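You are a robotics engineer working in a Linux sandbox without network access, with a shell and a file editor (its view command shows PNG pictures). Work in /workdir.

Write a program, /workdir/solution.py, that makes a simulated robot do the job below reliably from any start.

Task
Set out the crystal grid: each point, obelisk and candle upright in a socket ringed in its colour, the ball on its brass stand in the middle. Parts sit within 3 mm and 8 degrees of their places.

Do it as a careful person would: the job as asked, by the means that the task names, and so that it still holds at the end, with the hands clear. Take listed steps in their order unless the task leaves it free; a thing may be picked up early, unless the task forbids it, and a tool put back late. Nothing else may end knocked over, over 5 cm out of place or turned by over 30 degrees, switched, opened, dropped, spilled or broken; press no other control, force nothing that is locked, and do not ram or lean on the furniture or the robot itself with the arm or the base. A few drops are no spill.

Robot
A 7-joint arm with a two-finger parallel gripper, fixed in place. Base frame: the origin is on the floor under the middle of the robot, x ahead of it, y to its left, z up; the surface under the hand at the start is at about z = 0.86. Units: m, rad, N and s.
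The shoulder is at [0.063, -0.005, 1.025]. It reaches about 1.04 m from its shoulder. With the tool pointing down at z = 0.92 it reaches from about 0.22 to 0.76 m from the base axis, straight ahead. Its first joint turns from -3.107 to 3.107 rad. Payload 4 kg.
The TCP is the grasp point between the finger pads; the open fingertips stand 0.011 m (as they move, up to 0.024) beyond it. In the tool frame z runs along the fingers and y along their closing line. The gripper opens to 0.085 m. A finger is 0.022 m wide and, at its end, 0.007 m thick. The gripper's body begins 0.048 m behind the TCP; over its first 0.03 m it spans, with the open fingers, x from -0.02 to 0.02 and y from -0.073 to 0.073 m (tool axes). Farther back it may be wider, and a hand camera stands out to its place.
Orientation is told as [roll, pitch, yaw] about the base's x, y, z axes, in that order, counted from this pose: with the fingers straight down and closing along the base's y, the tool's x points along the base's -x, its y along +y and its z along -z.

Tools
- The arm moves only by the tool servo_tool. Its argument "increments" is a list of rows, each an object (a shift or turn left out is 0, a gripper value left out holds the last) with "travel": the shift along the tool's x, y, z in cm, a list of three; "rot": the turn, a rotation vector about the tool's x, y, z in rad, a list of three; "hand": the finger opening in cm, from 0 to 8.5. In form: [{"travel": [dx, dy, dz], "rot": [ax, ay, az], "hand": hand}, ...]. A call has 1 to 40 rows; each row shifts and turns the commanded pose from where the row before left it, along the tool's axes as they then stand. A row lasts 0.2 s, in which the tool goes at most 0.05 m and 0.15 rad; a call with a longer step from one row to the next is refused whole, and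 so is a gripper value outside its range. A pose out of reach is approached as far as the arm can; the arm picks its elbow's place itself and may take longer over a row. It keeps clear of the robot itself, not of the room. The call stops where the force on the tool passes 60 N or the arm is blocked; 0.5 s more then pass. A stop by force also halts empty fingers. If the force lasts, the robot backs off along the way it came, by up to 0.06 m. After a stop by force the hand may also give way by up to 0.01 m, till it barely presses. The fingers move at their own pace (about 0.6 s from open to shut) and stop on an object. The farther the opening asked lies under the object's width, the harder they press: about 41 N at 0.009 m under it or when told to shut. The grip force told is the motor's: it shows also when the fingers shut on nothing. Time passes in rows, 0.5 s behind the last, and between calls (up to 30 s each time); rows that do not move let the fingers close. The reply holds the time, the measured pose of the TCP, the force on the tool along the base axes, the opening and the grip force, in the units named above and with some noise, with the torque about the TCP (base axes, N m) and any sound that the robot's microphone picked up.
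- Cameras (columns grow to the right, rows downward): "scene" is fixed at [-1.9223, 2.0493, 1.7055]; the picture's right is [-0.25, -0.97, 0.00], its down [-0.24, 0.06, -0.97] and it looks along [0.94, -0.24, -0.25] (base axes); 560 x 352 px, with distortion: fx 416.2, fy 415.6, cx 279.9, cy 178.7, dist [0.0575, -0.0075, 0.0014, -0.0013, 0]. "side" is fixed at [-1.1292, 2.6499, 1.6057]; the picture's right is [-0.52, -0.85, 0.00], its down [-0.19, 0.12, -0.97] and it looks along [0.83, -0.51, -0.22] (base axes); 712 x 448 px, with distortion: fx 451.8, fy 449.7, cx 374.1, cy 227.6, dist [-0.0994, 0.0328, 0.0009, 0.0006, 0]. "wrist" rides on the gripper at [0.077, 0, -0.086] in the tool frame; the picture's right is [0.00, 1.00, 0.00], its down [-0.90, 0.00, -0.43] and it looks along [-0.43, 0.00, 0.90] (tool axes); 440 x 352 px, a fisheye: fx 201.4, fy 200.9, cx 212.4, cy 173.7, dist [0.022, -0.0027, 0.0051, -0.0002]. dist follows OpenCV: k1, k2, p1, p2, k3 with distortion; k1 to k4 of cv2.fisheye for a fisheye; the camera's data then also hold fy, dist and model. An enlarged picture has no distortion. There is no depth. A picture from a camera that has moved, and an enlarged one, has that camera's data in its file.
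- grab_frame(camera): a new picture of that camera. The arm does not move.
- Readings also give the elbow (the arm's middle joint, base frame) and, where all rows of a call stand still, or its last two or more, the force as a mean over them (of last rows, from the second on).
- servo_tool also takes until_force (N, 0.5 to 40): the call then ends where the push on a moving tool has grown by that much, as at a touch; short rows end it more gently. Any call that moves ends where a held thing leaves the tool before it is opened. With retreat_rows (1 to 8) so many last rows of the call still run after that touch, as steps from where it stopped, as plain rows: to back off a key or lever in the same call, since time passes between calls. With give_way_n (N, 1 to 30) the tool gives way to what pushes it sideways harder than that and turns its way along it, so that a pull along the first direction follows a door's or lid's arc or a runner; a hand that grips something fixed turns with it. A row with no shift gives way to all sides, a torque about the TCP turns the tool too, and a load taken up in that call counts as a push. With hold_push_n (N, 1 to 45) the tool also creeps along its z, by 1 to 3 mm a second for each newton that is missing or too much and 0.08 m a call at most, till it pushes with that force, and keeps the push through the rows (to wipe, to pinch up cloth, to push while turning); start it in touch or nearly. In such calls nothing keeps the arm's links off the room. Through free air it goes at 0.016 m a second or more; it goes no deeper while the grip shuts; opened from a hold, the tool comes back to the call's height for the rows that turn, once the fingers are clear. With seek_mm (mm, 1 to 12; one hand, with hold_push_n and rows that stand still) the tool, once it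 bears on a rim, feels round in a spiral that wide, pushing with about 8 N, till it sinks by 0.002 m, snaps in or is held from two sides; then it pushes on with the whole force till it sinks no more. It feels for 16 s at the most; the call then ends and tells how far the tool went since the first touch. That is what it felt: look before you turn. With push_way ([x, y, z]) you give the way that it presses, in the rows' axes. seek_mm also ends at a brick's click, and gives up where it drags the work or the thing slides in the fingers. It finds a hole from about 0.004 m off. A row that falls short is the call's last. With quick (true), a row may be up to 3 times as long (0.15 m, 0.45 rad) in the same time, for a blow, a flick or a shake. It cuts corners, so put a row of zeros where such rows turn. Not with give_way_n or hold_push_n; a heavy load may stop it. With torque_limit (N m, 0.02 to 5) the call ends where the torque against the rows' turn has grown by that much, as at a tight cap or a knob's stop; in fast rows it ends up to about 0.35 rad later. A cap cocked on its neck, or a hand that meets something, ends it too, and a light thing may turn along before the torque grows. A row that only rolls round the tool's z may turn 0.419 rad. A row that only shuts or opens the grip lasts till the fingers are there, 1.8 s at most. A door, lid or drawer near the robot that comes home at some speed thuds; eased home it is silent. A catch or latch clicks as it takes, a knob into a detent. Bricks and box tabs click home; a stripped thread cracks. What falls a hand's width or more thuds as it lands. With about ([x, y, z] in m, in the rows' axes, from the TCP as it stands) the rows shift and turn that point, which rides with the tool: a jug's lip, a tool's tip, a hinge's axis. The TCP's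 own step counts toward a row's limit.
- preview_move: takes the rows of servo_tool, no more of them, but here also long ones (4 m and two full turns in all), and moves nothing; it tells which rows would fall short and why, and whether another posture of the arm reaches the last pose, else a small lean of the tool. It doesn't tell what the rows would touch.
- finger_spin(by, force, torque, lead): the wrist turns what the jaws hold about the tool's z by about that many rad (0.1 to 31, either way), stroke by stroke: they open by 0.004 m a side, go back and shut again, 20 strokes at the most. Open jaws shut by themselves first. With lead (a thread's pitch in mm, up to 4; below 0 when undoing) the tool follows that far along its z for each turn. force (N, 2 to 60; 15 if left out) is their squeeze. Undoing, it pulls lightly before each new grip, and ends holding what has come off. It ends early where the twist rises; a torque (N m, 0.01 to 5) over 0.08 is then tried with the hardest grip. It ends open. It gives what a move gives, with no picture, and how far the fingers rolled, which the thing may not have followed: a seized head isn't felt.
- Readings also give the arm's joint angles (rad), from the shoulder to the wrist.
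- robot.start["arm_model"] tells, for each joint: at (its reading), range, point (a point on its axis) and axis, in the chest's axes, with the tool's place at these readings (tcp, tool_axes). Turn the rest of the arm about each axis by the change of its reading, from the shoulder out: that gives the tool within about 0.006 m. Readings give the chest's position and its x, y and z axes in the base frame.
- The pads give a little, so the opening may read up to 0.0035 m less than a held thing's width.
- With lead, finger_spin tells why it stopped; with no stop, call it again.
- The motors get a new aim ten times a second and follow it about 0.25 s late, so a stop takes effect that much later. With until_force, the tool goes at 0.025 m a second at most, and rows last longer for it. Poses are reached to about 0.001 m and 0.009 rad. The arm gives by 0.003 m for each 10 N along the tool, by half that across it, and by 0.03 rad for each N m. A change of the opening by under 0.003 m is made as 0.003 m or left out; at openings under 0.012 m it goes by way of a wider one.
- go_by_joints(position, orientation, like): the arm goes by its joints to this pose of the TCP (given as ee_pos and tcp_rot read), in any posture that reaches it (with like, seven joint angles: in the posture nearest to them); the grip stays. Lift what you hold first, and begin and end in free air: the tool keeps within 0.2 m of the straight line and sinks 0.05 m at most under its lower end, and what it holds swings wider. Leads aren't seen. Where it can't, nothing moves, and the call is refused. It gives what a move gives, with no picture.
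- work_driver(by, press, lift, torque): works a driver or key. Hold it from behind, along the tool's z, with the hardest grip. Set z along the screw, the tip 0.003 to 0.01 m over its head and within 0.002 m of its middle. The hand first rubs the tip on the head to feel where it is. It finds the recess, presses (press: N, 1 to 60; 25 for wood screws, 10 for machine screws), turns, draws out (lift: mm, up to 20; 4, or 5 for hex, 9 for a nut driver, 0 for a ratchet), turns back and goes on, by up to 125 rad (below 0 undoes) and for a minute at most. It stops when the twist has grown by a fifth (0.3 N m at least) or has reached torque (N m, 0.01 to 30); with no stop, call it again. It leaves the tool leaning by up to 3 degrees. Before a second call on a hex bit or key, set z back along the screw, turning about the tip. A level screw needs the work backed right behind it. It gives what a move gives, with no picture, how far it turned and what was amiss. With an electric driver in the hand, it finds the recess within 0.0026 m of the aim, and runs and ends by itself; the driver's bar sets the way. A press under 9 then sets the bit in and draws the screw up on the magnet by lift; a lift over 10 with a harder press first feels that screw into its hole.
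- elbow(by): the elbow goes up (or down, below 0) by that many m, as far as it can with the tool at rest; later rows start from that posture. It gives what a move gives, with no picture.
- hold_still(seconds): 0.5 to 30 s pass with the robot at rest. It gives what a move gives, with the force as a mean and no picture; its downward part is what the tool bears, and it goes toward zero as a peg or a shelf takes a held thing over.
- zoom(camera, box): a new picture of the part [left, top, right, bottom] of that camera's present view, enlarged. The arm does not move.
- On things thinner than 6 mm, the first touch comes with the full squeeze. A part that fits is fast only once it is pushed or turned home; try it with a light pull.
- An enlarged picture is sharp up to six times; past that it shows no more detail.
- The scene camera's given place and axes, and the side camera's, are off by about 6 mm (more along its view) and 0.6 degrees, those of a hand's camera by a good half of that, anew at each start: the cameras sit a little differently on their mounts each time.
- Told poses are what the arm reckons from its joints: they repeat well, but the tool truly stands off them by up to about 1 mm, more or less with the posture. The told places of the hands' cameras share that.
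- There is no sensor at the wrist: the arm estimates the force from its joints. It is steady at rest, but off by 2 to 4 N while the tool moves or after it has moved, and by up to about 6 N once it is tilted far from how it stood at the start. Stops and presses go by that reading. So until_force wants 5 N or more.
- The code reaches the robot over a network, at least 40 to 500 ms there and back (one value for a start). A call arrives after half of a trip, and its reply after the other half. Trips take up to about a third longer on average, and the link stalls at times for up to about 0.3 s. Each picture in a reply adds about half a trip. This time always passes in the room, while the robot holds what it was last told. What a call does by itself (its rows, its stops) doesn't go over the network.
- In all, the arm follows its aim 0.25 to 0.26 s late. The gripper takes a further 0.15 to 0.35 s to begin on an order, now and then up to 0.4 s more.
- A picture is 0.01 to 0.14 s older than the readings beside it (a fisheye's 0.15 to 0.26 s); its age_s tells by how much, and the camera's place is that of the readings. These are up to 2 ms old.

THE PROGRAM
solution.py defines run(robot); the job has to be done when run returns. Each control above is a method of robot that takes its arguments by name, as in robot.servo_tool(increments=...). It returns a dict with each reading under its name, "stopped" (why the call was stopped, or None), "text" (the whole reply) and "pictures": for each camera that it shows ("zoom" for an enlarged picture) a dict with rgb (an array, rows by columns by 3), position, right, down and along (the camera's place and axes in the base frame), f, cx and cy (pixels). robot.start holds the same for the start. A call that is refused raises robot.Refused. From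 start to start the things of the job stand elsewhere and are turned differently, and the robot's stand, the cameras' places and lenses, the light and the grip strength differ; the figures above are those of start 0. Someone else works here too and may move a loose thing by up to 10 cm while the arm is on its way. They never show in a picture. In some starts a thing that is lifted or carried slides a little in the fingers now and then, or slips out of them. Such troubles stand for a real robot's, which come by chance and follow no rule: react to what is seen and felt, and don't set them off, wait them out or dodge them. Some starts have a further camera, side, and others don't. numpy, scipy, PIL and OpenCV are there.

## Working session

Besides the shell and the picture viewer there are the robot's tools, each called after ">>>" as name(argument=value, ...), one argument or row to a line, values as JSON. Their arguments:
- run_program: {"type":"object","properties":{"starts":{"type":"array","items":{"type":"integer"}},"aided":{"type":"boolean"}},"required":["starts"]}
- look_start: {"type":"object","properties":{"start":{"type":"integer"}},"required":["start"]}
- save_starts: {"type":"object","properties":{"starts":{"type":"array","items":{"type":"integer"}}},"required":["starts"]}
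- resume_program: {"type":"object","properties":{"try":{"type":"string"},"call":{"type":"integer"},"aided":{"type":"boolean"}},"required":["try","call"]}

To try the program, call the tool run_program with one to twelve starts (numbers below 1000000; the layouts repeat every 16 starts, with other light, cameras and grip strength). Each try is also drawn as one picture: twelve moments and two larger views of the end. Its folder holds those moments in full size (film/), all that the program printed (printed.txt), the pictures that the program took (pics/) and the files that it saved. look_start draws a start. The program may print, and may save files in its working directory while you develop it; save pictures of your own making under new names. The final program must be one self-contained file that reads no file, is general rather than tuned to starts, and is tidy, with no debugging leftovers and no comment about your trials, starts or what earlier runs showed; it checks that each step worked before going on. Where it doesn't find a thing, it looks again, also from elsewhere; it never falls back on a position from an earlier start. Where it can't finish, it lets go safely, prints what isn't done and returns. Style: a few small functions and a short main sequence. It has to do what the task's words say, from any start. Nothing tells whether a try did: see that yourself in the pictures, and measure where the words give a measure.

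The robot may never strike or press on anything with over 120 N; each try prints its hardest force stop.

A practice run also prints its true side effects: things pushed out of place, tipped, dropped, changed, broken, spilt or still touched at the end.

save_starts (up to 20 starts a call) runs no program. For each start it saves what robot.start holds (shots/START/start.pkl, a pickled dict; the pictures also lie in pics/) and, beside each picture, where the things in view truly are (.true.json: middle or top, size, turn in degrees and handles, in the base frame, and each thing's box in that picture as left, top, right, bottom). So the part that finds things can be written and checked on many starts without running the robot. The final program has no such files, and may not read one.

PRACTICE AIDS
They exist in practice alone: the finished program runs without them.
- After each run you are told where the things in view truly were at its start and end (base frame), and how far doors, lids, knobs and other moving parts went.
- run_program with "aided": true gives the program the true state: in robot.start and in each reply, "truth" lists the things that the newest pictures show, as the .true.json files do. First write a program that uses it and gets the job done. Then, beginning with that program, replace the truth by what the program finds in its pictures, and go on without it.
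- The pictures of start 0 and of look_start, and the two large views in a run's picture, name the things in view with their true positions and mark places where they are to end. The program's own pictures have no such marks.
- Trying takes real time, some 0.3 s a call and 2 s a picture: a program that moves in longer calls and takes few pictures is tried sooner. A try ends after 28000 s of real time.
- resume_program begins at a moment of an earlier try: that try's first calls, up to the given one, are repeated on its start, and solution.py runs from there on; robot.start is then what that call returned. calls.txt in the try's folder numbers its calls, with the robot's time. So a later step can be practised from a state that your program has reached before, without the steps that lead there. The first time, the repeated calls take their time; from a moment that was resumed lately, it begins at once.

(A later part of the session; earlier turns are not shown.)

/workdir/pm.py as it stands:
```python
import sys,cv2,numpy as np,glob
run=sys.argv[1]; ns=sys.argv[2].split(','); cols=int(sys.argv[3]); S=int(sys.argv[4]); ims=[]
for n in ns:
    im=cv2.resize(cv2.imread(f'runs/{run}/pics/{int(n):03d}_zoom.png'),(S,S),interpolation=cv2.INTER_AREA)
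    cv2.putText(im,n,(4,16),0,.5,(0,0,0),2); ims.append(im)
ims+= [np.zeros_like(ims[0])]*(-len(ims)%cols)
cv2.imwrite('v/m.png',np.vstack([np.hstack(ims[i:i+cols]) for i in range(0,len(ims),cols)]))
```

View /workdir/runs/030_start77694/film.png

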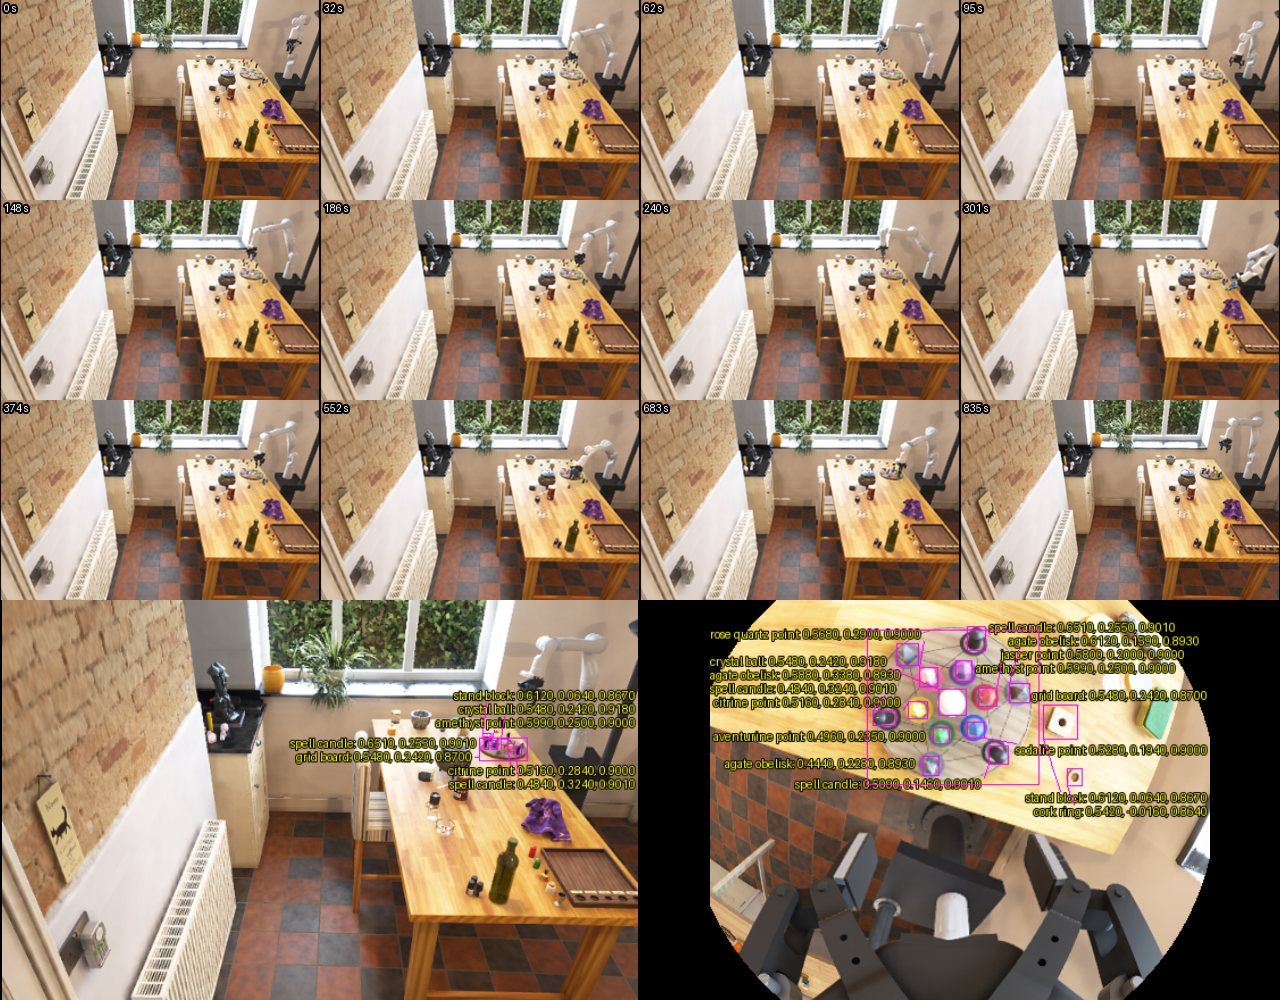

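```bash
cd /workdir && L=$(ls runs/030_start77694/pics/*zoom.png | sed 's/.*\///; s/_zoom.png//' | sort -n); echo $L | wc -w; N=$(echo "$L" | sed -n '48,84p' | tr '\n' ',')$(echo "$L" | tail -3 | tr '\n' ',' | sed 's/,$//'); echo $N; python pm.py 030_start77694 $N 8 220
```

```text
167
142,144,151,153,155,157,159,162,176,184,186,188,191,193,195,204,206,208,211,213,215,228,234,239,241,243,245,247,249,252,254,256,258,260,262,264,266,530,532,534
```

View /workdir/v/m.png

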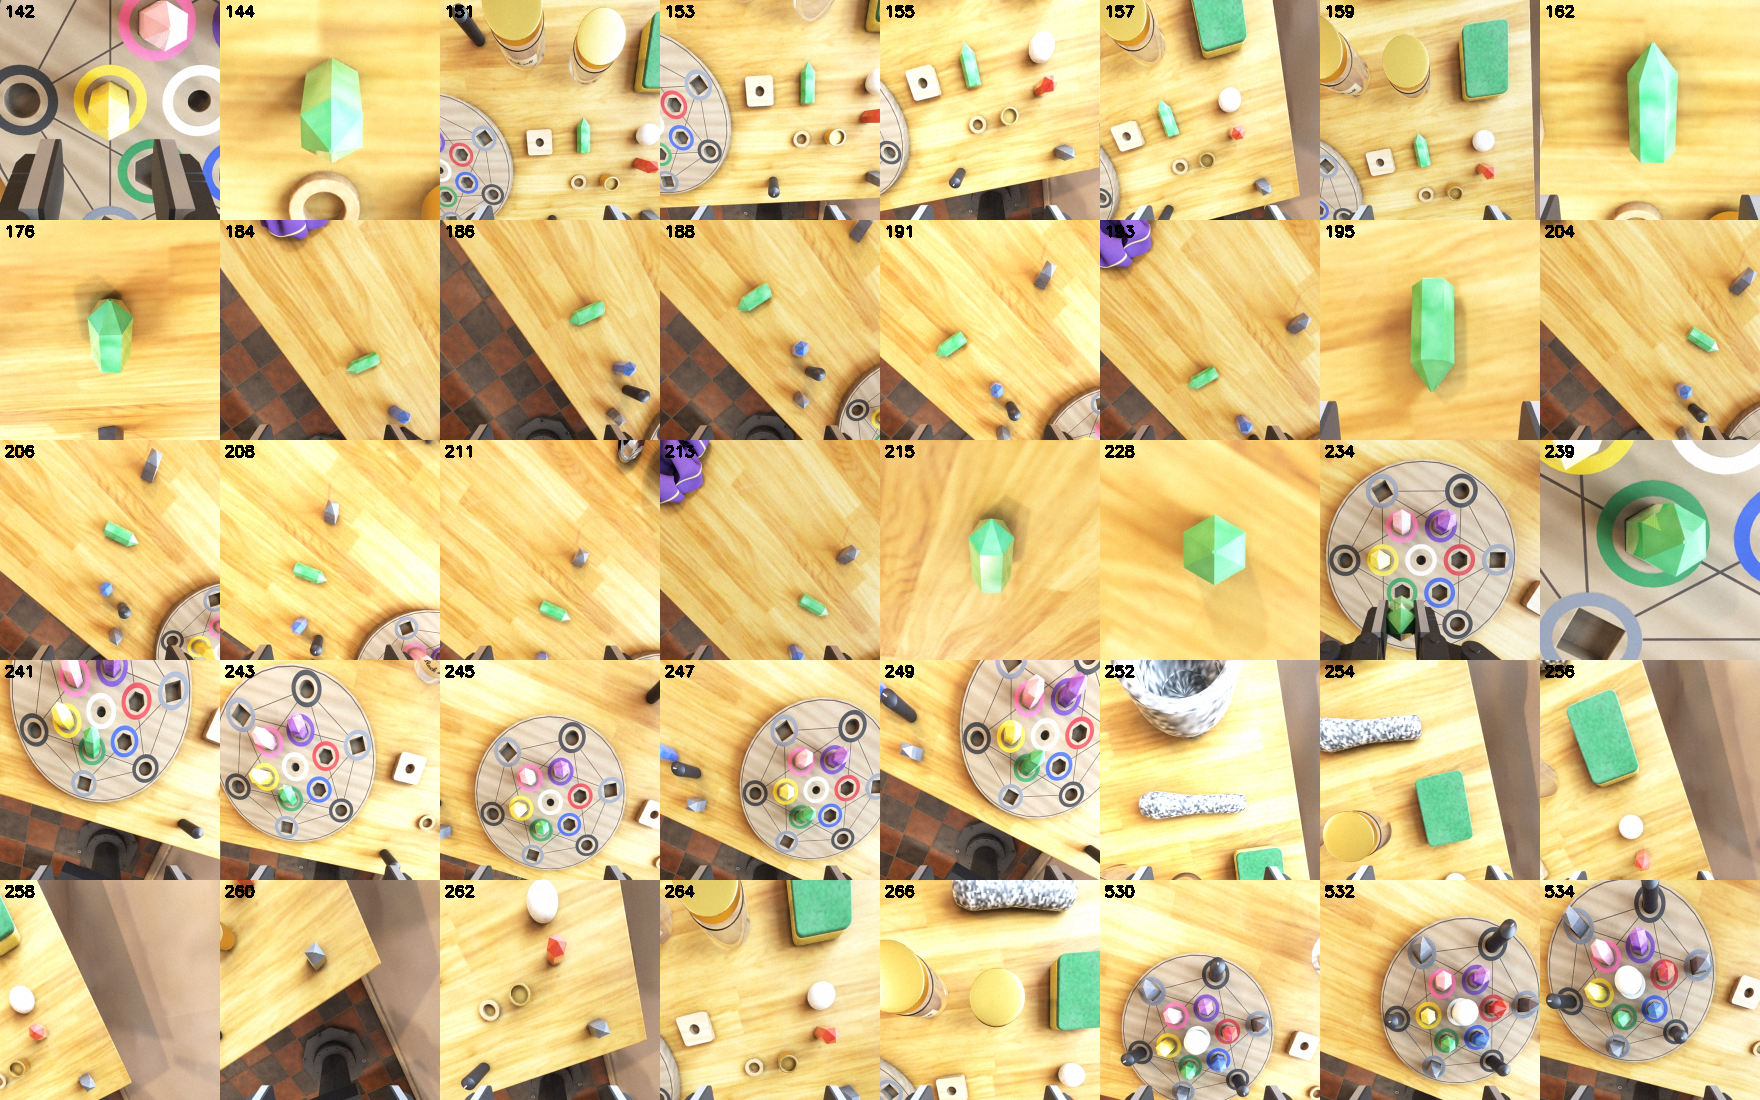

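```bash
cd /workdir && md5sum solution.py runs/028_*/solution.py runs/030_*/solution.py | cut -d' ' -f1 | sort | uniq -c && tail -14 solution.py
```

```text
     17 c20d3780f1bafeb578a7ef69fd644e8f

def run(robot):
    arm, parts = Arm(robot), list_parts()
    try:
        arm.jump(lookout(bearing(arm.pose[:3, 3])))
        try:
            table = survey(arm, parts)
        except Trouble:
            table = survey(arm, parts)
        set_out(arm, table, parts)
    except Trouble as trouble:
        print(f"Stopped: {trouble}")
    left = [part.name for part in parts if not part.placed]
    print("Not in place: " + ", ".join(left) if left else "The crystal grid is set out.")
```

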